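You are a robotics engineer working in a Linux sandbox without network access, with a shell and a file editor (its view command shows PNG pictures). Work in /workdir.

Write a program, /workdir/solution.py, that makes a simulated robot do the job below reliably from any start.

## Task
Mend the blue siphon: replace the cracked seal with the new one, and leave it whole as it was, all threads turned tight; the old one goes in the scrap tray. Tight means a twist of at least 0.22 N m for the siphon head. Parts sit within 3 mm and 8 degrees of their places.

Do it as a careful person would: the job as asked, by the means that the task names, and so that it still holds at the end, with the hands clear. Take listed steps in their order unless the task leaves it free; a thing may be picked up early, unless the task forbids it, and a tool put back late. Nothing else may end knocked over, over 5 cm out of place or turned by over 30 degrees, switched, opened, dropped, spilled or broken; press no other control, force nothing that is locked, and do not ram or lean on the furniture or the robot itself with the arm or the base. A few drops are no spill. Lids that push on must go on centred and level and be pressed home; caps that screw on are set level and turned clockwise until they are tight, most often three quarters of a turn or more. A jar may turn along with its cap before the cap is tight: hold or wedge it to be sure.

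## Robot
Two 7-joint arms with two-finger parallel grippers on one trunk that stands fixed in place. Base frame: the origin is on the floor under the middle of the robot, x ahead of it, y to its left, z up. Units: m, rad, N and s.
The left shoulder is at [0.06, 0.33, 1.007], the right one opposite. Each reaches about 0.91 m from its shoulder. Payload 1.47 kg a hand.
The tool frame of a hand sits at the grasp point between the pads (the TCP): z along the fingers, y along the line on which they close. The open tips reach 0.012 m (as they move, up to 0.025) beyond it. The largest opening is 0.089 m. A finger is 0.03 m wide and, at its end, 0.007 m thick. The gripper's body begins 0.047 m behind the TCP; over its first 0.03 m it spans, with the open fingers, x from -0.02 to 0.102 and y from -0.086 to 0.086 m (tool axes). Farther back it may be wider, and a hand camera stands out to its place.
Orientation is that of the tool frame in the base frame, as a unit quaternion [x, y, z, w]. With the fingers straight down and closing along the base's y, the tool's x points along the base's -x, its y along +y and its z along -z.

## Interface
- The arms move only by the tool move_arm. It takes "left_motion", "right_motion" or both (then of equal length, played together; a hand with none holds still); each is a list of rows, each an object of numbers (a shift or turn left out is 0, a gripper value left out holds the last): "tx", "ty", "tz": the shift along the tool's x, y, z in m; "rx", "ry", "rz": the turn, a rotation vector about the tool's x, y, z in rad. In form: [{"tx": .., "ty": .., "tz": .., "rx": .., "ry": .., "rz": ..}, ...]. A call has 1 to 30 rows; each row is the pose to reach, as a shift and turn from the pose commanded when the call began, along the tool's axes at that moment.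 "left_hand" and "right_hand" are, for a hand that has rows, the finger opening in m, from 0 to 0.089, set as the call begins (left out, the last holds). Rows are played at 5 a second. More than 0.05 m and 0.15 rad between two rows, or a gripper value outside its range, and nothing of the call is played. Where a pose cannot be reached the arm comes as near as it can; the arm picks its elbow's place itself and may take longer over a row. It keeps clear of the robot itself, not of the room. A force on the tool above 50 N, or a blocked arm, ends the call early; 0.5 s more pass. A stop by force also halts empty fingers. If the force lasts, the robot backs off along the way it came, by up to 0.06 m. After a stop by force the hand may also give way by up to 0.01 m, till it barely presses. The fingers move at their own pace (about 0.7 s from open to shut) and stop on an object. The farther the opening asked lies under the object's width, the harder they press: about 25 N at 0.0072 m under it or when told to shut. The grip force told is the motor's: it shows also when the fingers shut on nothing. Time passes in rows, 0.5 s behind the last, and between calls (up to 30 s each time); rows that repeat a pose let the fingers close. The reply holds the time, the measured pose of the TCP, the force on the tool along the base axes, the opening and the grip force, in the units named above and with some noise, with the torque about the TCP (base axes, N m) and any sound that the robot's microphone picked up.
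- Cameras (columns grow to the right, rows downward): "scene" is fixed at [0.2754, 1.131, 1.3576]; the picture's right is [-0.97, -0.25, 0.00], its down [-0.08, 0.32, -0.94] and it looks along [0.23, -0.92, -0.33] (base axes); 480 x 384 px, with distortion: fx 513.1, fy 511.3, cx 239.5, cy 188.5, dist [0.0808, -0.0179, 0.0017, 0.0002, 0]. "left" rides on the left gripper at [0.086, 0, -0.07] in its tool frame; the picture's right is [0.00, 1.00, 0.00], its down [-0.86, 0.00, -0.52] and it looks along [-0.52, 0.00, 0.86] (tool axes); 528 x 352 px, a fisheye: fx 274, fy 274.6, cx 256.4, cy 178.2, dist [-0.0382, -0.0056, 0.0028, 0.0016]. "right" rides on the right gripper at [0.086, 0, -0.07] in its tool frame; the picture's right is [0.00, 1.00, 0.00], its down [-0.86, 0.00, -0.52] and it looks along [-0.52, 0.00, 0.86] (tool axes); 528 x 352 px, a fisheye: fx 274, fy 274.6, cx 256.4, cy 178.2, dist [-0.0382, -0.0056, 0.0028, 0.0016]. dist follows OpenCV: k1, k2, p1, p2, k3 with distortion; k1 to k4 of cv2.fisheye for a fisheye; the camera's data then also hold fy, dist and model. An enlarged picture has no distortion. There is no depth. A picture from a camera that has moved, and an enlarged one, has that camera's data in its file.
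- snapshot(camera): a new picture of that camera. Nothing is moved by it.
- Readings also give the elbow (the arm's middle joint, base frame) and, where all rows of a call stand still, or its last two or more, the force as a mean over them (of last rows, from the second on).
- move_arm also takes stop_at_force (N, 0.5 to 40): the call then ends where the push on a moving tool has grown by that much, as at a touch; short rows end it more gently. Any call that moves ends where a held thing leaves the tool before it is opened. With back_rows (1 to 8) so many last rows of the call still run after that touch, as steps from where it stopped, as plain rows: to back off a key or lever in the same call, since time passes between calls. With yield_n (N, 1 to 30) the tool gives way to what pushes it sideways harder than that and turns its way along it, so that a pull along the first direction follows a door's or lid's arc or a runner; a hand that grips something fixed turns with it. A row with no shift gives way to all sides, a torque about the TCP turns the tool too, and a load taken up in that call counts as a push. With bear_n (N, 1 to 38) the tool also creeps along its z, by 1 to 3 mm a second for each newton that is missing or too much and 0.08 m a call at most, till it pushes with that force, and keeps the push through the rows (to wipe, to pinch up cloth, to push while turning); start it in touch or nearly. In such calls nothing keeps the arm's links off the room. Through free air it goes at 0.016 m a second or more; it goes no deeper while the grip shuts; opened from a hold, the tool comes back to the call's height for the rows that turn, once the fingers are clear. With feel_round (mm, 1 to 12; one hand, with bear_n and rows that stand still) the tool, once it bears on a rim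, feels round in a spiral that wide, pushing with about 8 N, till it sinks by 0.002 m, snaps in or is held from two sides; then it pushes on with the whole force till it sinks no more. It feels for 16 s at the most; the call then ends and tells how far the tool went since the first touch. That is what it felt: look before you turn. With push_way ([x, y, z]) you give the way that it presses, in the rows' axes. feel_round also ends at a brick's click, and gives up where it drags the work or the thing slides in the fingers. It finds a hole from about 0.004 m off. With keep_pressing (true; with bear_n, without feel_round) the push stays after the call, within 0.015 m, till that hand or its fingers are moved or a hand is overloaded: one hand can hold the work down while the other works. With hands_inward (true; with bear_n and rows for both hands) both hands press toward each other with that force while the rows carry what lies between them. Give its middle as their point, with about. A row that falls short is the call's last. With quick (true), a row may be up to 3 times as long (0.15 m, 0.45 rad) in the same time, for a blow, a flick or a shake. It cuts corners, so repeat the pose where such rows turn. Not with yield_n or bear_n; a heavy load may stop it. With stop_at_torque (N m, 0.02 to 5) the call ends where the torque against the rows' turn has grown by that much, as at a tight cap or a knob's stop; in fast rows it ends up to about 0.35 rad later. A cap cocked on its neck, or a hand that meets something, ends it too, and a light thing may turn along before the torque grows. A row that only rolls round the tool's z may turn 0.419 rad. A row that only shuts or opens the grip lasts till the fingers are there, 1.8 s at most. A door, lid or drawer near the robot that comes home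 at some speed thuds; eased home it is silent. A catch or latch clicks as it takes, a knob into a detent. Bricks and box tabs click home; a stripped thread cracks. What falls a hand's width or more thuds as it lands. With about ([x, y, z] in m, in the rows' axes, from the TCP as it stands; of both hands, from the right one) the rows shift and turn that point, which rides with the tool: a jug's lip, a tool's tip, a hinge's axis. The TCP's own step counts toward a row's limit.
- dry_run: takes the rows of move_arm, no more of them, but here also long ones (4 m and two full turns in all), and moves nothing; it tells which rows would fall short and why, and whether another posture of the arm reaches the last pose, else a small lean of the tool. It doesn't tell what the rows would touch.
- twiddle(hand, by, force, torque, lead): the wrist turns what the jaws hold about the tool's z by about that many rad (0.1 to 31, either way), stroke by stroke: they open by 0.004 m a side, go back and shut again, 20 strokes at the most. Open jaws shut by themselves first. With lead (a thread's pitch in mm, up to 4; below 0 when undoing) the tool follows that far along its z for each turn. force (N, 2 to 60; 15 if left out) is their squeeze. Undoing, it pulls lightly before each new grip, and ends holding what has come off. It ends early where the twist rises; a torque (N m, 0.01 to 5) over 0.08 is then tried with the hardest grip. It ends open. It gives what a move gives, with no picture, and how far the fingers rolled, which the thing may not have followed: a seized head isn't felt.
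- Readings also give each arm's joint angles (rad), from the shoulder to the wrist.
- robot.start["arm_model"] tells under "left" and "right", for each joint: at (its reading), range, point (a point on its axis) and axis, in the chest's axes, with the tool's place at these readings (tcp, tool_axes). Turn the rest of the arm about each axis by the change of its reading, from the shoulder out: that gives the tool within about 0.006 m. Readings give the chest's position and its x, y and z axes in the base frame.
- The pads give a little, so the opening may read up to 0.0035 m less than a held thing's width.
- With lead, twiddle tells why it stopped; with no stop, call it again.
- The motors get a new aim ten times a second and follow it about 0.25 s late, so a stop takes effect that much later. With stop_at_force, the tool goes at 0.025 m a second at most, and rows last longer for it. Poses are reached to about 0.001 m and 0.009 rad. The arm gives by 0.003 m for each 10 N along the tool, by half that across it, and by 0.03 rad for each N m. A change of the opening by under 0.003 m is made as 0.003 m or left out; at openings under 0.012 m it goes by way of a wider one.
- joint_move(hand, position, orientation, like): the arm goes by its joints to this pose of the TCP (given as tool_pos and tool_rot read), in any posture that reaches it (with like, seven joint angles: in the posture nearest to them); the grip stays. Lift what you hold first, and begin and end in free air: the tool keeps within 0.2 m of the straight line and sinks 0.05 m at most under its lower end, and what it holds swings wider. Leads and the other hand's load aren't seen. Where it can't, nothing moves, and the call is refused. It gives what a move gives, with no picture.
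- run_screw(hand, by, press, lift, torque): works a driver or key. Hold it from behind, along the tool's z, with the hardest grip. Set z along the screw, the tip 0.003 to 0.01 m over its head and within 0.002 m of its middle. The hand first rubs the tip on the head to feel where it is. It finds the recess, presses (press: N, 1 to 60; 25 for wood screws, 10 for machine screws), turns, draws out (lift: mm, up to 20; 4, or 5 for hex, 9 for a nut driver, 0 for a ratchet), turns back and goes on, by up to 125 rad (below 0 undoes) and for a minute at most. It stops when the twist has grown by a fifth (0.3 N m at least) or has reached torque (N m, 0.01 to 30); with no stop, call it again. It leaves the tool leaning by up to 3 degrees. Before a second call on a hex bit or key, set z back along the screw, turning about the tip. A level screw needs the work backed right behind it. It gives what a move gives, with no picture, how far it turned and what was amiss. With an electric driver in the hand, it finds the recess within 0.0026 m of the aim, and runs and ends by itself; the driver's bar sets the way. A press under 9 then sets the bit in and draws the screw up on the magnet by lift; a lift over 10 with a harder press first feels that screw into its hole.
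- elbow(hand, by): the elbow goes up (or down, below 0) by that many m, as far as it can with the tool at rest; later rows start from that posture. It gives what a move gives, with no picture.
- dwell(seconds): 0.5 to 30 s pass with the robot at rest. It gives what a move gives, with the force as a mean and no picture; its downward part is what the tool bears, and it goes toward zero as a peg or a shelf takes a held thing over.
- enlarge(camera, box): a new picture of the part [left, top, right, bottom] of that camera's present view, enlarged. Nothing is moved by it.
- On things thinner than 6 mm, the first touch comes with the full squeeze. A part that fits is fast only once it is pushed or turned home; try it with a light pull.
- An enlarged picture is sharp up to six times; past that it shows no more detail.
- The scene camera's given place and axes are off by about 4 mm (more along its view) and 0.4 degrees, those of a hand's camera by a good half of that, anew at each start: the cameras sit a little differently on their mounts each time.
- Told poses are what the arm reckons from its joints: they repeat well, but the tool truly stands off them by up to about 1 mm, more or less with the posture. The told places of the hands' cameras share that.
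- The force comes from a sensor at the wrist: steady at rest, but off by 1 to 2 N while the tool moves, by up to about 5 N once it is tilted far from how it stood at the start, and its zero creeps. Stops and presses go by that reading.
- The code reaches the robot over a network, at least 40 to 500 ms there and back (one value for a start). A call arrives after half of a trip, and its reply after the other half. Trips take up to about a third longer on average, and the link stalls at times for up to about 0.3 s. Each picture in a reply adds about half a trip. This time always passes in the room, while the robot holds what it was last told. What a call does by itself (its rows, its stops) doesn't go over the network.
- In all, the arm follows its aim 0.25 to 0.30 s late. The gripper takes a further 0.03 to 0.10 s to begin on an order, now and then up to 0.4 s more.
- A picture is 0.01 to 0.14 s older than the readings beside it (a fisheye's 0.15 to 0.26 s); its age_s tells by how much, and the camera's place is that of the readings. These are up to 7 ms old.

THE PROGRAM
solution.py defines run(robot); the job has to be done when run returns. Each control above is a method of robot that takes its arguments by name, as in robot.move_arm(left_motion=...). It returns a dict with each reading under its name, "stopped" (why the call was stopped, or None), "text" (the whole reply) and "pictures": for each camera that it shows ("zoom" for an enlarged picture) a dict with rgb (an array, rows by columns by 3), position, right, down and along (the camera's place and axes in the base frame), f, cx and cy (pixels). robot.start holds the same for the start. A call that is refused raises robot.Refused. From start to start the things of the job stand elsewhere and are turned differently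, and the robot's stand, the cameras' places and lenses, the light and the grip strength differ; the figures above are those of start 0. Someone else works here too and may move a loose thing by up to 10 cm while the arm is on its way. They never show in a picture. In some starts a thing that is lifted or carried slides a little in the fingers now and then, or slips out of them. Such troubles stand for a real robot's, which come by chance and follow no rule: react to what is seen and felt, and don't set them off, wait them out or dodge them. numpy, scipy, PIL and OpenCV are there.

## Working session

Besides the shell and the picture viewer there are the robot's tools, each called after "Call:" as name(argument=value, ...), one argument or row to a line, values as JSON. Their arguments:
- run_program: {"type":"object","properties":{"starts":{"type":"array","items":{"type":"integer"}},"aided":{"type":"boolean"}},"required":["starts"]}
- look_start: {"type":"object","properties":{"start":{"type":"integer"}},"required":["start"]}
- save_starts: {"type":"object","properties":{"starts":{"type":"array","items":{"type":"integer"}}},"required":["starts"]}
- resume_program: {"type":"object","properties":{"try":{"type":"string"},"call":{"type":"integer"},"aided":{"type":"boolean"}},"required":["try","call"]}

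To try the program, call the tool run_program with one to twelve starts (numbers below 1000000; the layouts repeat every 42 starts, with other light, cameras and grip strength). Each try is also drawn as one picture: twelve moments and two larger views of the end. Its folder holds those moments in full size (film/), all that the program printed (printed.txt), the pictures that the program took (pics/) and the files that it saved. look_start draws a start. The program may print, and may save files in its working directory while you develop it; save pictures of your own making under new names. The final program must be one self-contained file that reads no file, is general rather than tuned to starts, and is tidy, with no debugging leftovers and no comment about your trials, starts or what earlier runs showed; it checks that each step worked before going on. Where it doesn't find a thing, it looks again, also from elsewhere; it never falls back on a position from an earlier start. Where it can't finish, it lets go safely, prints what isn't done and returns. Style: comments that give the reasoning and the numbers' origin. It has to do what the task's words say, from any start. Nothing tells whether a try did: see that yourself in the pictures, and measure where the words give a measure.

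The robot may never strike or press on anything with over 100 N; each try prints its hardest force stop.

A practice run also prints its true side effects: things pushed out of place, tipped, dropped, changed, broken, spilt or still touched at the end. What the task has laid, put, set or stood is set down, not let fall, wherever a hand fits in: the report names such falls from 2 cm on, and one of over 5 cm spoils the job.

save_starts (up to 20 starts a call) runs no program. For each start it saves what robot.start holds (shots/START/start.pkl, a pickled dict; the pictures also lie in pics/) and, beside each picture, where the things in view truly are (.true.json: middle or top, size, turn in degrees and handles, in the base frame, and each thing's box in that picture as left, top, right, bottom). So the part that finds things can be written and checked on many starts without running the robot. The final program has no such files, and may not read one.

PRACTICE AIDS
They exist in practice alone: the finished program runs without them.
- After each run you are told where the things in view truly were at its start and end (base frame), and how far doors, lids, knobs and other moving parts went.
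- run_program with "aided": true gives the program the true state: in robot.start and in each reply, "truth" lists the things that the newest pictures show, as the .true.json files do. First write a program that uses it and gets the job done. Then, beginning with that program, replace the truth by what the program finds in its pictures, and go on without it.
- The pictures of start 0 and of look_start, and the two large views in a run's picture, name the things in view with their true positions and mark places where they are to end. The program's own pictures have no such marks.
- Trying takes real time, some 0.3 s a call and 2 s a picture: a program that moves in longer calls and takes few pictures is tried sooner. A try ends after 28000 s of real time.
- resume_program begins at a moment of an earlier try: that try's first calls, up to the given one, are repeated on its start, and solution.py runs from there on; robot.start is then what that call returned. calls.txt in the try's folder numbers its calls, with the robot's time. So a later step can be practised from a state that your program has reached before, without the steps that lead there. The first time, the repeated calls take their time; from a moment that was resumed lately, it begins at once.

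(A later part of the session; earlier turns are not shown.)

View /workdir/runs/077_start190/film.png

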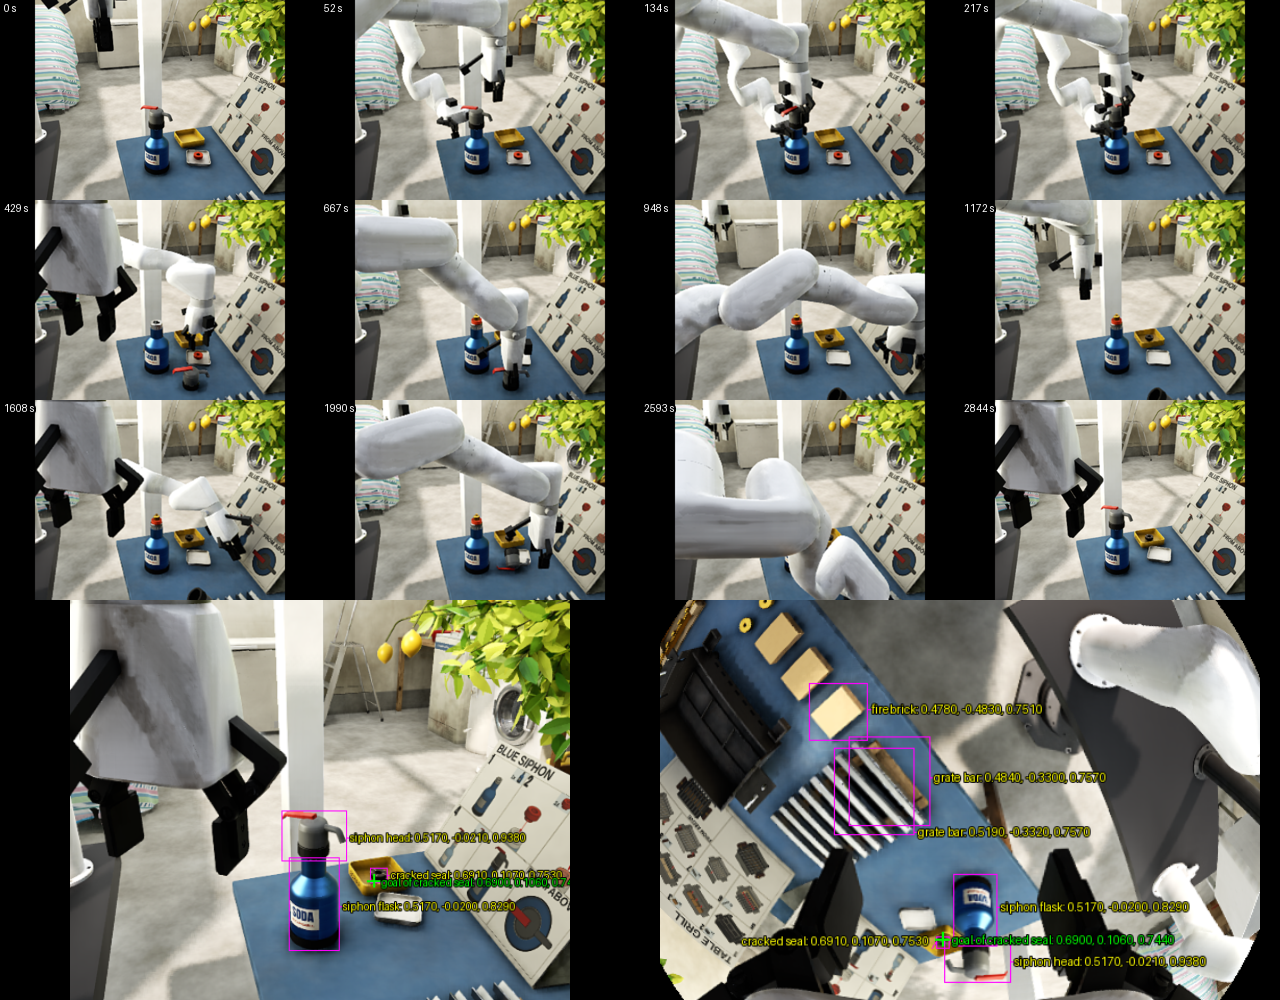

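```bash
cd /workdir && awk '$1>=850' runs/077_start190/moves.txt | cut -c1-128 | awk 'NR<=22 || NR>58'; grep "^861" runs/077_start190/log.txt; ls runs/077_start190/pics | tail -8
```

```text
850 t2664.6 l n4 [0.5154, -0.0171, 0.8852] yaw -72.5 tilt -90.0 F[1.1, -2.2, -0.6] T[-0.22, -0.1, -0.32] w0.0414 17.6 q[0.171, 0
851 t2665.8 r n1 [0.5514, -0.063, 1.0057] yaw -50.8 tilt 0.0 F[0.7, -0.5, -1.5] T[0.13, 0.04, -0.02] w0.0486 5.6 q[0.354, 0.295,
856 t2671.9 r n1 [0.5512, -0.0628, 1.0194] yaw -50.3 tilt 0.3 F[0.7, -0.3, -1.6] T[0.09, 0.03, -0.01] w0.0486 5.7 q[0.351, 0.286
857 t2673.4 r n3 [0.5189, -0.0204, 1.0201] yaw -50.9 tilt 0.2 F[0.7, -0.6, -1.5] T[0.13, 0.02, -0.03] w0.0486 5.9 q[0.414, 0.265
858 t2676.2 r n9 [0.5183, -0.0208, 0.9788] yaw -50.8 tilt 0.3 F[0.5, -0.3, -1.4] T[0.09, 0.0, -0.02] w0.0486 5.8 q[0.408, 0.278,
859 t2678.2 r n5 [0.5176, -0.0209, 0.9653] yaw -50.8 tilt -0.4 F[0.7, -0.4, -1.2] T[0.1, 0.04, -0.02] w0.0486 5.6 q[0.414, 0.284
860 t2681.0 r n23 [0.5186, -0.0209, 0.9604] yaw -51.3 tilt -0.0 F[0.8, -0.7, -0.3] T[0.09, 0.07, -0.02] w0.0486 5.5 q[0.41, 0.29
861 t2686.7 r n3 [0.5178, -0.0232, 0.9545] yaw -51.1 tilt 0.1 F[1.1, 0.9, 0.8] T[0.18, 0.09, -0.02] w0.0486 19.0 q[0.403, 0.286,
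862 t2688.5 r n4 [0.518, -0.0233, 0.9545] yaw -51.1 tilt 0.1 F[0.9, 0.9, -0.5] T[0.14, 0.14, 0.03] w0.0486 18.7 q[0.403, 0.286, 
863 t2690.1 r n3 [0.5179, -0.023, 0.9545] yaw -51.1 tilt 0.0 F[-0.6, -0.7, 4.1] T[0.06, 0.22, 0.01] w0.0486 18.8 q[0.403, 0.288,
864 t2692.7 r n8 [0.5181, -0.0232, 0.9545] yaw -62.7 tilt 0.0 F[-3.1, -1.0, 5.0] T[0.07, 0.15, 0.04] w0.0486 19.4 q[0.421, 0.29,
865 t2696.9 r n16 [0.5152, -0.021, 0.9538] yaw 171.5 tilt -0.0 F[-6.4, 1.4, 4.8] T[0.13, 0.16, 0.02] w0.0486 18.8 q[0.616, 0.278
866 t2701.1 r n16 [0.518, -0.02, 0.9526] yaw 45.5 tilt -0.6 F[1.0, 3.9, 2.8] T[0.34, 0.31, 0.02] w0.0486 18.6 q[0.81, 0.29, -0.2
867 t2704.1 r n4 [0.5185, -0.0195, 0.9524] yaw 45.6 tilt -0.6 F[0.6, -0.5, -0.5] T[0.13, 0.02, -0.02] w0.0764 0.1 q[0.812, 0.291
868 t2705.7 r n3 [0.5182, -0.0234, 1.0095] yaw 45.6 tilt -0.3 F[0.7, -0.5, -0.6] T[0.13, 0.03, -0.02] w0.0764 0.2 q[0.806, 0.258
869 t2706.9 r n1 [0.517, -0.0229, 1.0101] yaw 45.6 tilt -0.3 F[0.7, -0.7, -0.1] T[0.15, 0.03, -0.02] w0.0764 0.0 q[0.808, 0.257,
870 t2710.3 r n12 [0.5172, -0.0226, 1.0115] yaw 139.8 tilt 0.0 F[0.5, -0.5, -0.6] T[0.13, -0.01, -0.02] w0.0764 0.1 q[0.654, 0.2
871 t2713.4 r n11 [0.5178, -0.0232, 1.0115] yaw -134.4 tilt 0.0 F[1.1, -0.4, -0.3] T[0.11, 0.09, -0.02] w0.0764 0.0 q[0.518, 0.2
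872 t2716.0 r n8 [0.517, -0.0224, 0.9712] yaw -134.6 tilt -0.0 F[1.0, -0.3, -0.4] T[0.09, 0.08, -0.01] w0.0764 0.1 q[0.517, 0.26
873 t2718.0 r n5 [0.5175, -0.0226, 0.9521] yaw -134.1 tilt -0.0 F[0.7, -0.6, -0.4] T[0.14, 0.04, -0.01] w0.0764 0.1 q[0.515, 0.2
874 t2720.2 r n4 [0.5163, -0.0211, 0.9529] yaw -133.8 tilt 0.0 F[-1.3, 1.3, 0.6] T[0.13, 0.11, 0.03] w0.0486 19.9 q[0.515, 0.283
875 t2723.6 r n12 [0.5161, -0.0213, 0.9522] yaw 132.2 tilt -0.1 F[-1.5, 2.0, 1.4] T[0.1, 0.29, 0.03] w0.0486 19.6 q[0.661, 0.286
912 t2815.9 r n8 [0.5171, -0.0223, 0.9658] yaw -134.2 tilt 0.0 F[0.7, -0.4, -0.5] T[0.1, 0.04, -0.01] w0.0764 0.2 q[0.674, 0.274
913 t2817.9 r n5 [0.5171, -0.0226, 0.9463] yaw -134.2 tilt 0.0 F[0.5, -0.3, -0.4] T[0.1, 0.01, -0.01] w0.0764 0.0 q[0.67, 0.288,
914 t2820.1 r n4 [0.5163, -0.0212, 0.9473] yaw -133.9 tilt -0.1 F[-1.7, 1.5, 1.0] T[0.05, 0.09, 0.02] w0.0486 19.7 q[0.672, 0.28
915 t2822.6 r n8 [0.5167, -0.0209, 0.9469] yaw 169.1 tilt -0.3 F[-2.3, 1.0, 1.3] T[0.02, 0.11, 0.04] w0.0486 19.6 q[0.81, 0.298,
916 t2824.2 r n3 [0.5164, -0.0206, 0.9467] yaw 145.9 tilt -0.3 F[-2.3, 0.9, 1.1] T[0.06, 0.08, 0.19] w0.0486 20.4 q[0.845, 0.302
917 t2825.6 r n2 [0.5171, -0.0217, 0.9466] yaw 133.3 tilt -0.2 F[-1.6, 1.1, 1.6] T[0.13, 0.09, 0.19] w0.0486 20.4 q[0.864, 0.302
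918 t2827.0 r n2 [0.5183, -0.0242, 0.9461] yaw 120.7 tilt -0.4 F[-0.2, -2.3, 2.3] T[0.07, 0.08, 0.37] w0.0479 18.8 q[0.88, 0.302
919 t2828.9 r n4 [0.5174, -0.0229, 0.9454] yaw 120.2 tilt -0.2 F[0.6, -0.2, -0.6] T[0.08, 0.02, -0.01] w0.0756 0.0 q[0.883, 0.30
920 t2830.7 r n4 [0.5183, -0.0231, 1.0057] yaw 120.2 tilt -0.2 F[0.6, -0.2, -0.7] T[0.08, 0.03, -0.01] w0.0756 0.1 q[0.874, 0.27
921 t2832.9 l n4 [0.5152, -0.0174, 0.8851] yaw -72.5 tilt -90.0 F[3.3, -1.9, -1.5] T[-0.21, -0.09, -0.38] w0.0752 0.0 q[0.171, 0
922 t2834.9 l n5 [0.4881, 0.0684, 0.8858] yaw -72.5 tilt -90.0 F[3.3, -1.8, -1.3] T[-0.18, -0.08, -0.37] w0.0752 0.1 q[0.038, 0.
923 t2836.7 l n4 [0.4548, 0.173, 0.9641] yaw -72.3 tilt -89.8 F[3.3, -1.7, -1.4] T[-0.21, -0.08, -0.39] w0.0752 0.1 q[-0.134, 0.
924 t2840.1 l n12 [0.3105, 0.4016, 1.1499] yaw -54.8 tilt -0.3 F[3.2, -1.3, -1.5] T[0.22, 0.45, 0.0] w0.0752 0.1 q[-0.564, -0.69
925 t2843.4 r n12 [0.3095, -0.3997, 1.1504] yaw 55.2 tilt -0.1 F[1.0, -0.2, -0.8] T[0.08, 0.08, -0.01] w0.0756 0.1 q[0.511, -0.7
861   ! right stopped in row 3 (right hand): it sank and bears again, or is held from two sides; the commanded pose is now the measured one [('the right tool went since the first touch', [-0.001, -0.0023, -0.0059])]
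861   tap 0.00
915_zoom.json
915_zoom.png
920_zoom.json
920_zoom.png
926_zoom.json
926_zoom.png
928_right.json
928_right.png
```

```bash
cd /workdir && for d in runs/05[0-9]_start* runs/060_start*; do if grep -q KICK $d/log.txt 2>/dev/null; then echo "$d: $(grep KICK $d/log.txt | head -3 | cut -c1-200)"; fi; done | head -60; grep -l KICK runs/076*/log.txt
```

```text
runs/058_start65: 213 KICK [0. 4. 0. 0.] ([0.453, 0.091, 0.92], 0, [0.418, 0.05, 0.973], 0, 213) [0.604, -0.045, 0.775]
runs/058_start66: 236 KICK [ 0. -4.  0.  1.] ([0.534, 0.144, 0.92], 0, [0.552, 0.093, 0.973], 1, 236) [0.672, -0.005, 0.775]
291 KICK [  7. -10.   0.   0.] ([0.534, 0.145, 0.92], 0, [0.534, 0.145, 0.936], 0, 291) [0.534, 0.144, 0.945]
runs/058_start67: 328 KICK [ 5. -4.  0.  0.] ([0.596, 0.014, 0.92], 0, [0.596, 0.015, 0.936], 0, 328) [0.596, 0.014, 0.939]
runs/058_start72: 222 KICK [ 0. -4.  0.  1.] ([0.514, -0.015, 0.92], 0, [0.544, -0.062, 0.973], 1, 222) [0.472, -0.151, 0.775]
runs/058_start76: 214 KICK [ 0. -7.  0. -1.] ([0.487, -0.082, 0.92], 0, [0.488, -0.138, 0.97], 0, 214) [0.485, 0.063, 0.775]
runs/060_start100: 223 KICK [0. 5. 0. 1.] ([0.42, 0.042, 0.92], 0, [0.441, -0.01, 0.974], 1, 223) [0.408, -0.085, 0.775]
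runs/060_start92: 215 KICK [0. 4. 0. 1.] ([0.563, 0.044, 0.92], 0, [0.574, -0.01, 0.974], 1, 215) [0.525, -0.101, 0.775]
runs/060_start94: 208 KICK [0. 5. 0. 0.] ([0.447, 0.153, 0.92], 0, [0.425, 0.104, 0.973], 0, 208) [0.5, 0.031, 0.775]
runs/060_start97: 234 KICK [0. 4. 0. 0.] ([0.5, 0.157, 0.92], 0, [0.543, 0.192, 0.973], 0, 234) [0.621, -0.008, 0.775]
runs/076_start1043/log.txt
runs/076_start1044/log.txt
runs/076_start1049/log.txt
runs/076_start1052/log.txt
runs/076_start1053/log.txt
```

```bash
cd /workdir && wc -l src/*.py && cat build.sh && cat src/p5_job.py
```

```text
   115 src/hooks.py
    68 src/hooks_v1.py
   190 src/p1_base.py
   168 src/p2_view.py
   239 src/p3_fine.py
   265 src/p4_arm.py
   959 src/p5_job.py
    16 src/x.py
    65 src/x_b.py
    46 src/x_c.py
    33 src/x_drop.py
    41 src/x_drop2.py
    78 src/x_eng.py
    13 src/x_feel.py
     9 src/x_hand.py
    20 src/x_tol.py
    54 src/x_top.py
  2379 total
cd /workdir && cat src/p1_base.py src/p2_view.py src/p3_fine.py src/p4_arm.py src/p5_job.py ${1:+src/$1} > solution.py && python3 -c "import ast;ast.parse(open('/workdir/solution.py').read())"
# ---------------------------------------------------------------------------------------------------------
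# The work place: where things are, and how the hands get about among them
# ---------------------------------------------------------------------------------------------------------
# A part is carried with the opening asked this far under its width: 16 N on metal, 6 N on rubber. Fingers
# asked to shut farther would snap after a part that slips, and shoot it away like a cherry stone.
PINCH = 0.003
CLAMP = 0.01            # the full force, for turning the head and holding the flask against that
HOVER = 0.04            # the hand stops this far above a grip or a set-down
BITE = 0.004            # the finger tips reach this far past a part's band: 0.002 short of what it sits in
# Where a thing lies in the tool frame when it is measured: 13 degrees off straight below the camera, which is
# as near as the picture's edge allows. A wrong height then shifts the result by under a quarter of itself.
SIGHT = np.array([0.055, 0.0, 0.065])
BLOCKED = 100           # grips are ranked by a cost; this is added where a finger may land on something


def has_heading(part, lie):
    """Whether the part, as it lies, has to be gripped at certain yaws only."""
    return part is HEAD or abs(lie.axes[2, 2]) < np.cos(8 * DEG)


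def grip_heading(part, lie):
    """The hand's yaw, up to half turns, at which the fingers close square to the part's axis.

    They go between lever and spout of a standing head. One that is upside down is gripped across those, so
    that tilting the hand lays it on its side.
    """
    if part is HEAD and not fallen(part, lie):
        return yaw_of(lie.axes)
    if part is HEAD and lie.axes[2, 2] < np.cos(155 * DEG):
        return yaw_of(lie.axes) + np.pi / 2
    return bearing(lie.axes[:, 2])


def handle(part, lie):
    """The point at which the part is gripped, and its width there: a fallen head's collar, clear of the spout."""
    if fallen(part, lie):
        return lie.place(0.01 * UP), 0.0505
    return middle(part, lie), part.width


def endwise(axis):
    """Whether the fingers close along a part whose axis in the tool frame is this."""
    return abs(axis[1]) > 0.7


def grip_pose(part, lie, yaw, tilt, aside=0.0):
    """The pose that has the part's handle between the finger tips, so far off their middle, their corner clear."""
    along, (band, width) = tool_axes(yaw, tilt)[:, 2], handle(part, lie)
    tips = band + BITE * along + at(aside * heading(yaw), 0.0)
    lowest = band[2] - BITE
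    if not lie.upright and band[2] < TABLE + 0.1:
        lowest = floor_of(part, lie) + 0.001
    tips[2] = max(tips[2], lowest + 0.015 * abs(np.sin(tilt)))      # a finger is 0.03 wide
    return Pose(tips - tip_length(width) * along, yaw, tilt)


class Bench:
    def __init__(self, robot):
        self.robot = robot
        self.arms = [Arm(robot, "left"), Arm(robot, "right")]
        self.lies = {}              # by thing; a part in a hand has none
        self.stack = [NECK, OLD_SEAL, VALVE, HEAD]      # what is home in the flask, from the bottom up
        self.dish = None
        self.bare = None            # the cells of FIELD where nothing stands
        self.board = None
        self.clutter = {}           # by small part on the table: columns for what was last seen right next to it
        self.failed_grips = []      # place and yaw of each

    @property
    def flask(self):
        return self.lies[NECK].foot[:2]

    def survey(self):
        """Find flask, tray and new seal roughly: in the first pictures, else in more from other places."""
        views = [View(picture) for picture in self.robot.start["pictures"].values()]
        for x, y in ((None, None), (0.42, 0.3), (0.33, 0.36), (0.52, 0.22)):
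            if x:
                views = [View(self.robot.snapshot(camera="scene")["pictures"]["scene"])]
                for arm in self.arms:
                    pos = np.array([x, y * arm.sign, 1.22])
                    arm.go(arm.within_reach(Pose(pos, arm.wound(pos, bearing([0.7 - x, -y * arm.sign])), 0.0)))
                    views.append(arm.snapshot())
            flask = spot_flask(views)
            if flask is None:
                continue
            self.bare = bare_table(views, flask)
            tray, self.dish = spot_tray(views, self.bare), spot_new_seal(views, self.bare)
            if tray is not None and self.dish is not None:
                self.board = spot_board(self.bare)
                self.lies = {thing: resting(thing, flask, thing.seat) for thing in self.stack}
                self.lies[TRAY] = resting(TRAY, tray, TABLE)
                self.lies[NEW_SEAL] = resting(NEW_SEAL, self.dish, LINER, dish_yaw(views, self.dish))
                return
        raise Unfinished("the siphon, the new seal or the scrap tray is nowhere to be seen")

    def support(self, point):
        """What a part at this point is on."""
        if point[2] > TABLE + 0.1:
            return "flask"
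        if apart(point, self.lies[TRAY].foot) < 0.05:
            return "tray"
        return "dish" if apart(point, self.dish) < 0.04 else "table"

    def on_table(self, xy, margin):
        """Whether the place is on the table, and in front of the board, which has drawings of all the parts."""
        near = np.linalg.norm(FIELD - xy, axis=-1) < margin
        return (near & (inland(self.bare) > 0) & (FIELD[..., 0] < self.board)).any()

    def columns(self, *skipped):
        """What the hands have to keep clear of."""
        # Other people's things, such as a grate, may lie anywhere on the table; they are up to 0.025 high.
        things = [("table", Column(np.zeros(2), 2.0, 0.0, TABLE)),
                  ("others", Column(np.zeros(2), 2.0, 0.0, TABLE + 0.025)),
                  ("tray", Column(self.lies[TRAY].foot[:2], TRAY.radius, TABLE, TABLE + TRAY.top)),
                  ("dish", Column(self.dish, 0.061, TABLE, TABLE + 0.012))]
        things += [("flask", Column(self.flask, radius, TABLE, TABLE + top))
                   for radius, top in ((0.044, 0.1), (0.033, 0.117), (0.022, 0.178))]
        for part in (HEAD, VALVE, OLD_SEAL, NEW_SEAL):
            if part in self.lies:
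                lie = self.lies[part]
                heights = lie.place(part.corners())[:, 2]
                things.append((part, Column(middle(part, lie)[:2], part.radius, heights.min(), heights.max())))
                if part is HEAD:        # the dome, the lever and the spout
                    things += [(part, Column(lie.place([x, 0, 0.05])[:2], 0.012 if x else 0.025,
                                             heights.min() + 0.02 * lie.upright, heights.max()))
                               for x in (0.0, -0.05, -0.033, 0.033, 0.05)]
        return [column for name, column in things if name not in skipped]

    # Getting about ---------------------------------------------------------------------------------------

    def cross(self, arm, goal):
        """Go to a pose: straight if the way is clear, else up, across and down, no higher than needed."""
        balls, columns, start = arm.balls(), self.columns(), arm.pose
        # A load goes up and down straight, clear of whatever stands round its place.
        for level in (max if arm.load else min)(start.pos[2], goal.pos[2]) + np.arange(0, 0.4, 0.01):
            # Turning a hand that is tilted far would flip its wrist over, so it tilts only at the ends.
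            corners = [arm.within_reach(Pose(at(end.pos, max(level, end.pos[2])), end.yaw, min(end.tilt, 20 * DEG)))
                       for end in (start, goal)]
            way = [arm.within_reach(between(*corners, share)) for share in np.linspace(0, 1, 30)]
            if clearance(way, balls, columns, self.board).min() > 0.015:
                break
        detours = [corner for corner, end in zip(corners, (start, goal))
                   if np.linalg.norm(corner.pos - end.pos) > 0.004 or corner.tilt < end.tilt]
        for leg in detours + [goal]:
            stopped = arm.go(leg, step=0.025 if arm.load else 0.04)
            if stopped:
                return stopped
        return None

    def travel(self, arm, goal):
        """Arrive at a pose with room left in the joints."""
        start = arm.pose
        stopped = self.cross(arm, goal)
        if stopped == FELL_SHORT or arm.twisted:
            for pose in (arm.pose, start, self.rest_pose(arm)) * 2:
                # At this height a load that sinks by 0.05 in the swing still passes over the siphon.
                if not self.cross(arm, arm.within_reach(Pose(at(pose.pos, 1.13), pose.yaw, 0.0))):
                    with suppress(self.robot.Refused):
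                        arm.untwist()
                        break
            stopped = self.cross(arm, goal)
        if stopped:
            raise Unfinished(f"the {arm.side} arm was stopped on its way: {stopped}")

    @staticmethod
    def rest_pose(arm):
        """Out of the other hand's way, with the camera toward the work."""
        pos = np.array([0.31, 0.40 * arm.sign, 1.15])
        return Pose(pos, arm.wound(pos, -55 * DEG * arm.sign), 0.0)

    def parked(self, arm):
        return apart(arm.pose.pos, self.rest_pose(arm).pos) < 0.01

    def park(self, arm):
        if not self.parked(arm):
            self.travel(arm, self.rest_pose(arm))

    def other(self, arm):
        return self.arms[arm is self.arms[0]]

    def stances(self, arm, part, lie, tilt, yaws=None):
        """Pairs of cost and pose, the best first, with which this arm can hold the part as it lies."""
        band = middle(part, lie)
        if yaws is None:
            yaws = np.arange(*arm.yaw_range(band), 10 * DEG)
        if not len(yaws):
            return []
        touched = [part, self.support(band), "table", "others"] + self.stack * (self.support(band) == "flask")
        near, asides = [], [0.0]
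        if part in self.clutter and lie is self.lies.get(part):
            # What was seen next to the part is more exact than the round columns for the square tray and dish.
            near = self.clutter[part]
            touched += ["tray", "dish"] * bool(near)
            # If it has rolled against something, it has to be taken with the edges of the wide fingers; but
            # not with one that the tilt lifts by more than 0.0025.
            asides += [aside for aside in (0.006, -0.006, 0.011, -0.011) if aside * tilt < 0.0025]
        yaws, asides = np.array(list(product(yaws, asides))).T
        poses = [grip_pose(part, lie, yaw, tilt, aside) for yaw, aside in zip(yaws, asides)]
        body = clearance(poses, hand_balls(part.gape, tips=False), self.columns(part, "others"), self.board)
        # The tips, open and shut, may come closer than the body: they go down by feel.
        fingers = np.vstack([hand_balls(part.gape), hand_balls(part.width)])
        tips = clearance(poses, fingers, near + self.columns(*touched), self.board)
        slack = np.array([min(arm.slack(pose), arm.slack(raised(pose, HOVER))) for pose in poses])
        # A centimetre less room or reach than is comfortable weighs as much as a whole turn of the wrist.
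        cost = (100 * np.maximum(0.03 - np.minimum(body, tips), 0) + 100 * np.maximum(0.02 - slack, 0)
                + np.abs(yaws - arm.pose.yaw) / (2 * np.pi) + 500 * np.abs(asides))
        # After all others come grips whose tips may land on something, and then those that have failed here.
        cost += (tips < 0) * (BLOCKED - 10000 * tips)
        for xy, yaw in self.failed_grips:
            cost += 2 * BLOCKED * (apart(xy, band) < 0.01) * (np.abs(np.sin(yaws - yaw)) < 0.3)
        return [(cost[i], poses[i]) for i in np.argsort(cost) if body[i] > 0.003 and slack[i] > 0.006]

    # Measuring -------------------------------------------------------------------------------------------

    def look_poses(self, arm, point, yaw, radius):
        """The poses that have the point on the line of SIGHT, from as near as there is room, yaw's first."""
        balls, columns = arm.balls(), self.columns()
        yaws = sorted(arm.yaws_like(point, yaw, 10 * DEG, 15 * DEG), key=lambda y: abs(y - yaw))
        best = []
        # A tilted hand reaches farther. At SIGHT itself, the picture's edge lies 0.045 from the point.
        for tilt, distance in product((0, 13, 26, 39), (1.0, 1.4, 1.8, 2.2)):
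            sight = CAMERA + distance * max(1.0, radius / 0.045) * (SIGHT - CAMERA)
            poses = [Pose(point - tool_axes(y, tilt * DEG) @ sight, y, tilt * DEG) for y in yaws]
            gaps = clearance(poses, balls, columns, self.board)
            poses = [pose for pose, gap in zip(poses, gaps) if gap > 0.012 and arm.slack(pose) > 0.006]
            best = max(best, poses, key=len)
            if len(best) > 4:
                break
        return best

    def look(self, arm, thing, guess, pose):
        """From this pose: the view, and the thing's lie in it or None."""
        self.travel(arm, pose)
        view = arm.close_up(guess.place(thing.top * UP), 0.075 if thing is HEAD else thing.radius + 0.025)
        return view, recognise(view, thing, guess, 0.035 if thing is HEAD else 0.025)

    def calibrate(self, arm, thing, guess, poses):
        """Find how far the camera is off its told place, from two sides of a thing of known height."""
        pair = max(((a, b) for a in poses for b in poses),
                   key=lambda pair: abs(wrap(pair[0].yaw - pair[1].yaw)) - 0.1 * abs(pair[1].yaw - poses[0].yaw)
                   - 0.05 * abs(pair[0].yaw - arm.pose.yaw))
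        axes, feet = [], []
        for pose in pair:
            lie = self.look(arm, thing, guess, pose)[1]
            if lie is None or not lie.upright:
                return
            axes.append(arm.axes)
            feet.append(lie.foot)
        # The error turns with the hand while the thing stays: feet[i] + axes[i] @ error is the same twice.
        error = np.linalg.solve(np.vstack([(axes[0] - axes[1])[:2], axes[0][2] + axes[1][2]]),
                                np.r_[(feet[1] - feet[0])[:2], 2 * guess.foot[2] - feet[0][2] - feet[1][2]])
        if np.linalg.norm(error) < 0.012:           # any more, and the thing was moved in between
            arm.camera_error = error

    def note_clutter(self, view, thing, lie):
        self.clutter.pop(thing, None)
        if thing in (VALVE, OLD_SEAL, NEW_SEAL) and floor_of(thing, lie) < TABLE + 0.001:
< truncated lines 278-678 >
...w is not None:
            self.find_flask(arm, yaw)
            yaw = self.seating_yaw(arm, tilt)
        if yaw is not None and self.is_next(part) and self.insert(arm, yaw, tilt):
            self.let_go(arm, part.seat)
        else:
            self.set_aside(arm)

    def is_next(self, part):
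        """Whether the flask holds just what belongs under this part."""
        return self.stack + [part] == MENDED[:len(self.stack) + 1]

    def rests_on(self, part):
        return self.support(middle(part, self.lies[part]))

    def check(self, arm, part, yaw=None):
        """Look at a loose part. True if it turns out to be home in the flask."""
        lie = self.find(arm, part, yaw)
        # Upright and within its play of the opening's middle, a seal or valve can only be in that opening.
        if (part is not HEAD and self.is_next(part) and lie.upright and self.rests_on(part) == "flask"
                and apart(lie.foot, self.lies[self.stack[-1]].foot) < 0.003):
            self.stack.append(part)
        return part in self.stack

    def move(self, part, goal):
        """One try at bringing a loose part to its goal: "table", "tray" or "flask"."""
        plan = self.best_plan(part, goal)
        if self.take(plan.arm, plan.part, plan.pose):
            {"table": self.set_aside, "tray": self.put_in_tray, "flask": self.put_in_flask}[plan.goal](plan.arm)
            self.check(plan.arm, plan.part)
            if plan.part is not part:
                self.cleared.append(plan.part)
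                self.check(plan.arm, part)

    # Holding the flask -----------------------------------------------------------------------------------

    def neck_pose(self, yaw, back=0.0):
        # 0.003 short of the axis, the camera under the hand stays 0.005 off the flask's body.
        return Pose(at(self.flask - (0.003 + back) * heading(yaw), NECK_GRIP), yaw, -90 * DEG)

    def holding_yaw(self):
        """The bearing along which the holder reaches for the neck: from its own side, clear of the rest."""
        holder = self.holder
        straight = bearing(at(self.flask, 0) - holder.shoulder)
        columns, options = self.columns("flask", "table", "others", *self.stack), []
        for swing in np.arange(30, 91, 5) * DEG:
            yaw = holder.wound(at(self.flask, 0), straight - holder.sign * swing)
            way = [self.neck_pose(yaw, back) for back in np.arange(0, 0.13, 0.02)]
            gap = clearance(way, hand_balls(0.075), columns, self.board).min()
            if gap > 0 and holder.slack(way[0]) > 0.01:
                options.append((100 * max(0.015 - gap, 0) + 100 * max(0.05 - holder.slack(way[0]), 0)
                                + abs(swing - 55 * DEG) + 3 * max(abs(wrap(yaw)) - 75 * DEG, 0), yaw))
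        if not options:
            raise Unfinished("there is no way to the flask's neck for the holding hand")
        return min(options)[1]

    def hold_flask(self, look_yaw=None):
        """The holder grips the neck; the turner's camera guides it and then measures the held flask."""
        holder = self.holder
        self.park(holder)
        self.find_flask(self.turner, look_yaw)
        for _ in range(3):
            yaw, before = self.holding_yaw(), self.flask
            self.holding = True
            stopped = (holder.go(raised(self.neck_pose(yaw, 0.2), 0.08), opening=0.075)
                       or holder.go(self.neck_pose(yaw, 0.09)))
            self.find_flask(self.turner, look_yaw)
            if not (stopped or apart(before, self.flask) > 0.02 or holder.go(self.neck_pose(yaw, 0.07))
                    or holder.go(self.neck_pose(yaw), step=0.005, stop_at_force=5)):
                holder.fingers(NECK_WIDTH - CLAMP)
                if abs(holder.width - NECK_WIDTH) < 0.005:
                    self.find_flask(self.turner, look_yaw)
                    return
            self.let_flask_go()
            self.find_flask(self.turner, look_yaw)
        raise Unfinished("the flask's neck could not be gripped")

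    def let_flask_go(self):
        if not self.holding:
            return
        holder, start = self.holder, self.holder.pose
        self.holding = False
        holder.fingers(0.075)
        back = at(-heading(start.yaw), 0.0)
        holder.go(start._replace(pos=start.pos + 0.09 * back), step=0.02)
        holder.go(raised(start._replace(pos=start.pos + 0.2 * back), 0.08))
        holder.go(self.rest_pose(holder))

    # The thread ------------------------------------------------------------------------------------------

    def turn_head(self, turn):
        """Note that the head has turned, anticlockwise above 0, and followed its thread."""
        lie = self.lies[HEAD]
        self.undone += turn
        self.lies[HEAD] = resting(HEAD, lie.foot, HEAD.seat + LOOSE * np.clip(self.undone / THREAD, 0, 1),
                                  yaw_of(lie.axes) + turn)

    def grip_head(self, which):
        """Grip the head on the flask, at the lowest (0) or the highest (-1) yaw that suits."""
        turner = self.turner
        for _ in range(3):
            lie = self.lies[HEAD]
            pose = grip_pose(HEAD, lie, turner.yaws_like(lie.foot, yaw_of(lie.axes), np.pi, 12 * DEG)[which], 0.0)
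            turner.go(raised(pose, 0.06)._replace(yaw=turner.pose.yaw))
            turner.go(raised(pose, 0.06))
            if self.close_on(turner, HEAD, pose, CLAMP):
                return
            self.find_flask(turner)
        raise Unfinished("the head could not be gripped")

    def stroke(self, turn, **options):
        """Turn the gripped head, following the thread. Returns why the stroke stopped early, or None."""
        turner, start = self.turner, self.turner.pose
        rise = LOOSE * (np.clip((self.undone + turn) / THREAD, 0, 1) - np.clip(self.undone / THREAD, 0, 1))
        stopped = turner.go(Pose(start.pos + rise * UP, start.yaw + turn, 0.0), free=False, **options)
        self.turn_head(turner.pose.yaw - start.yaw)
        return stopped

    def leave_head(self):
        self.turner.fingers(HEAD.gape)
        self.turner.go(raised(self.turner.pose, 0.06), step=0.02)

    def watch_head(self):
        """See by the lever how far the head has really turned: while it is tight, it may slip in the fingers."""
        lie = self.lies[HEAD]
        slip, share = head_turn(self.turner.close_up(lie.place(HEAD.top * UP), 0.07), HEAD.face, lie)
        if share > 0.3:
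            self.turn_head(slip)

    def take_head_off(self):
        turner = self.turner
        self.park(self.holder)
        turner.fingers(HEAD.gape)
        self.hold_flask()
        if self.first_yaw is None:
            self.first_yaw = yaw_of(self.lies[HEAD].axes)
        high = turner.yaw_range(at(self.flask, 0), 12 * DEG)[1]
        for _ in range(14):         # a stroke is half a turn or more, so this is twice the thread
            self.grip_head(0)
            self.stroke(min(high - turner.pose.yaw, max(THREAD + 45 * DEG - self.undone, 60 * DEG)))
            if self.undone > THREAD + 20 * DEG:
                # A light pull shows whether the thread has let go.
                seated = turner.pose
                if not turner.go(raised(seated, 0.005), step=0.001, free=False, stop_at_force=4):
                    turner.go(seated, step=0.002, free=False, stop_at_force=4)
                    break
                turner.go(seated, free=False)
            self.leave_head()
            self.watch_head()
        else:
            raise Unfinished("the head doesn't come off")
        self.let_flask_go()
        turner.fingers(HEAD.width - PINCH)
        self.lift(turner, HEAD)
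        self.set_aside(turner)
        self.find(turner, HEAD)

    def starting_yaw(self, skew):
        """The turner's yaw on the thread's start, if it holds the head so far askew; and whether it is right."""
        # The thread takes the head at any yaw and is tight THREAD later: so it ends turned as it was found.
        yaw = self.turner.wound(at(self.flask, 0), self.first_yaw + THREAD + skew)
        low, high = self.turner.yaw_range(at(self.flask, 0), 12 * DEG)
        low, high = low + 15 * DEG, high - 5 * DEG      # the wrist needs room for the first 12 degrees
        return np.clip(yaw, low, high), low < yaw < high

    def head_stances(self, lie):
        """Pairs of cost and pose with which the turner can take the standing head and set it on the thread."""
        stances = []
        for cost, pose in self.stances(self.turner, HEAD, lie, 0.0, self.grip_yaws(self.turner, HEAD, lie)):
            skew = pose.yaw - yaw_of(lie.axes)
            if self.starting_yaw(skew)[1]:      # best is a square grip that has the lever in the camera's view
                stances.append((cost + 3 * abs(np.sin(skew)) + 1.5 * (np.cos(skew) < 0), pose))
        return stances

    def watch_load(self):
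        """See by the lever how the head sits in the fingers by now: where it slides in them, it turns too."""
        turner = self.turner
        slip, share = head_turn(turner.snapshot(), {"red": LEVER}, turner.carried(), RISE)
        if share > 0.6:         # a lever that points away from the camera is mostly hidden, and gives less
            turner.grip = Lie(turner.grip.foot, turner.grip.axes @ Rotation.from_rotvec(slip * UP).as_matrix())

    def set_head_on(self):
        """Fetch the head and set it on the thread's start. True with it there, still gripped, and the flask held."""
        turner, lie = self.turner, self.lies[HEAD]
        stances = self.head_stances(lie)
        if not (lie.upright and stances):
            self.move(HEAD, "table")
            return False
        if not self.take(turner, HEAD, min(stances, key=lambda stance: stance[0])[1]):
            return False
        self.hold_flask(self.starting_yaw(turner.skew())[0])
        self.watch_load()
        if self.is_next(HEAD):
            pose = self.set_pose(turner, self.flask, HEAD.seat + LOOSE, self.starting_yaw(turner.skew())[0], 0.0)
            short = self.lower(turner, pose)
            # The collar has a third of a millimetre of play. Metal slides on metal, and the flask is held.
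            for _ in range(3):
                if not HEAD.is_on_edge(short):
                    break
                turner.press(8, feel_round=4)
                short = turner.pos[2] - pose.pos[2]
            if HEAD.is_home(short):
                lie = turner.carried()
                self.shift_flask(lie.foot[:2] - self.flask)
                self.lies[HEAD] = resting(HEAD, self.flask, HEAD.seat + LOOSE, yaw_of(lie.axes))
                self.stack.append(HEAD)
                self.undone, turner.load = THREAD, None
                turner.fingers(HEAD.width - CLAMP)
                return True
            turner.go(raised(turner.pose, HOVER + 0.02), step=0.005)
        self.let_flask_go()
        self.set_aside(turner)
        self.find(turner, HEAD)
        return False

    def screw_head_down(self):
        """Turn the gripped head until the wrist reads TIGHT. True if that was at the thread's end."""
        turner, twist = self.turner, 0.0
        low, first = turner.yaw_range(at(self.flask, 0), 12 * DEG)[0], turner.pose.yaw
        # The thread takes only while the head bears on it, and if it takes late, the spout ends turned.
        turner.press(5)
        turner.press(5, -12 * DEG)
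        self.turn_head(turner.pose.yaw - first)
        for _ in range(40):
            if turner.pose.yaw < low + 3 * DEG:
                self.leave_head()
                self.grip_head(-1)
            # The thread runs freely up to its last 28 degrees. From there on, no step is longer than would
            # take the twist 0.05 N m past TIGHT, so that neither the head nor the flask slips in the fingers.
            turn = max(self.undone - 35 * DEG, (TIGHT + 0.05 - twist) / STIFFNESS)
            stopped = self.stroke(-min(turn, turner.pose.yaw - low), stop_at_torque=1.5 * TIGHT - turner.twist)
            twist = 1.5 * TIGHT if "torque" in (stopped or "") else max(twist, turner.twist)
            if twist > TIGHT or self.undone < -2 * np.pi:       # a thread that took late ends up to a turn later
                break
        self.leave_head()
        self.let_flask_go()
        return twist > TIGHT and self.undone < 60 * DEG

    # The whole -------------------------------------------------------------------------------------------

    def step(self):
        """Do what comes next, going by where the parts were last seen. So a step that failed is done again."""
        askew = [part for part in (HEAD, VALVE, NEW_SEAL) if part not in self.stack and self.rests_on(part) == "flask"]
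        if HEAD in self.stack:
            self.take_head_off()
        elif askew:
            self.move(askew[0], "table")
        elif OLD_SEAL in self.stack and VALVE in self.stack:
            self.move(VALVE, "table")
        elif self.rests_on(OLD_SEAL) != "tray":
            self.move(OLD_SEAL, "tray")
        elif NEW_SEAL not in self.stack:
            self.move(NEW_SEAL, "flask")
        elif VALVE not in self.stack:
            self.move(VALVE, "flask")
        elif self.set_head_on():
            self.tight = self.screw_head_down()

    def mend(self):
        self.survey()
        self.turner, self.holder = sorted(self.arms, key=lambda arm: apart(arm.shoulder, self.flask))
        for _ in range(30):         # six steps where nothing goes wrong
            try:
                self.step()
            except Dropped:
                self.recover()
            if self.tight:
                for arm in self.arms:
                    self.park(arm)
                return
        raise Unfinished("the same step keeps failing")

    def give_up(self):
        """Set down what is in the hands, let the flask go and draw back, each as far as that still works."""
        troubles = Unfinished, Dropped, self.robot.Refused
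        with suppress(*troubles):
            self.let_flask_go()
        for arm in self.arms:
            with suppress(*troubles):
                if arm.load:
                    self.set_aside(arm)
                arm.fingers(HEAD.gape)
                if self.lies:
                    self.park(arm)

    def undone_steps(self):
        steps = {"the cracked seal into the scrap tray": OLD_SEAL in self.lies and self.rests_on(OLD_SEAL) == "tray",
                 "the new seal into the flask": NEW_SEAL in self.stack,
                 "the valve into the new seal": NEW_SEAL in self.stack and VALVE in self.stack,
                 "the head back on, tight": self.tight}
        return [step for step, done in steps.items() if not done]


def run(robot):
    job = Job(robot)
    try:
        job.mend()
    except (Unfinished, Dropped, robot.Refused) as trouble:
        print(f"Stopped: {trouble}.")
        job.give_up()
    left = job.undone_steps()
    print("Not done: " + "; ".join(left) + "." if left else "The siphon is mended.")
```

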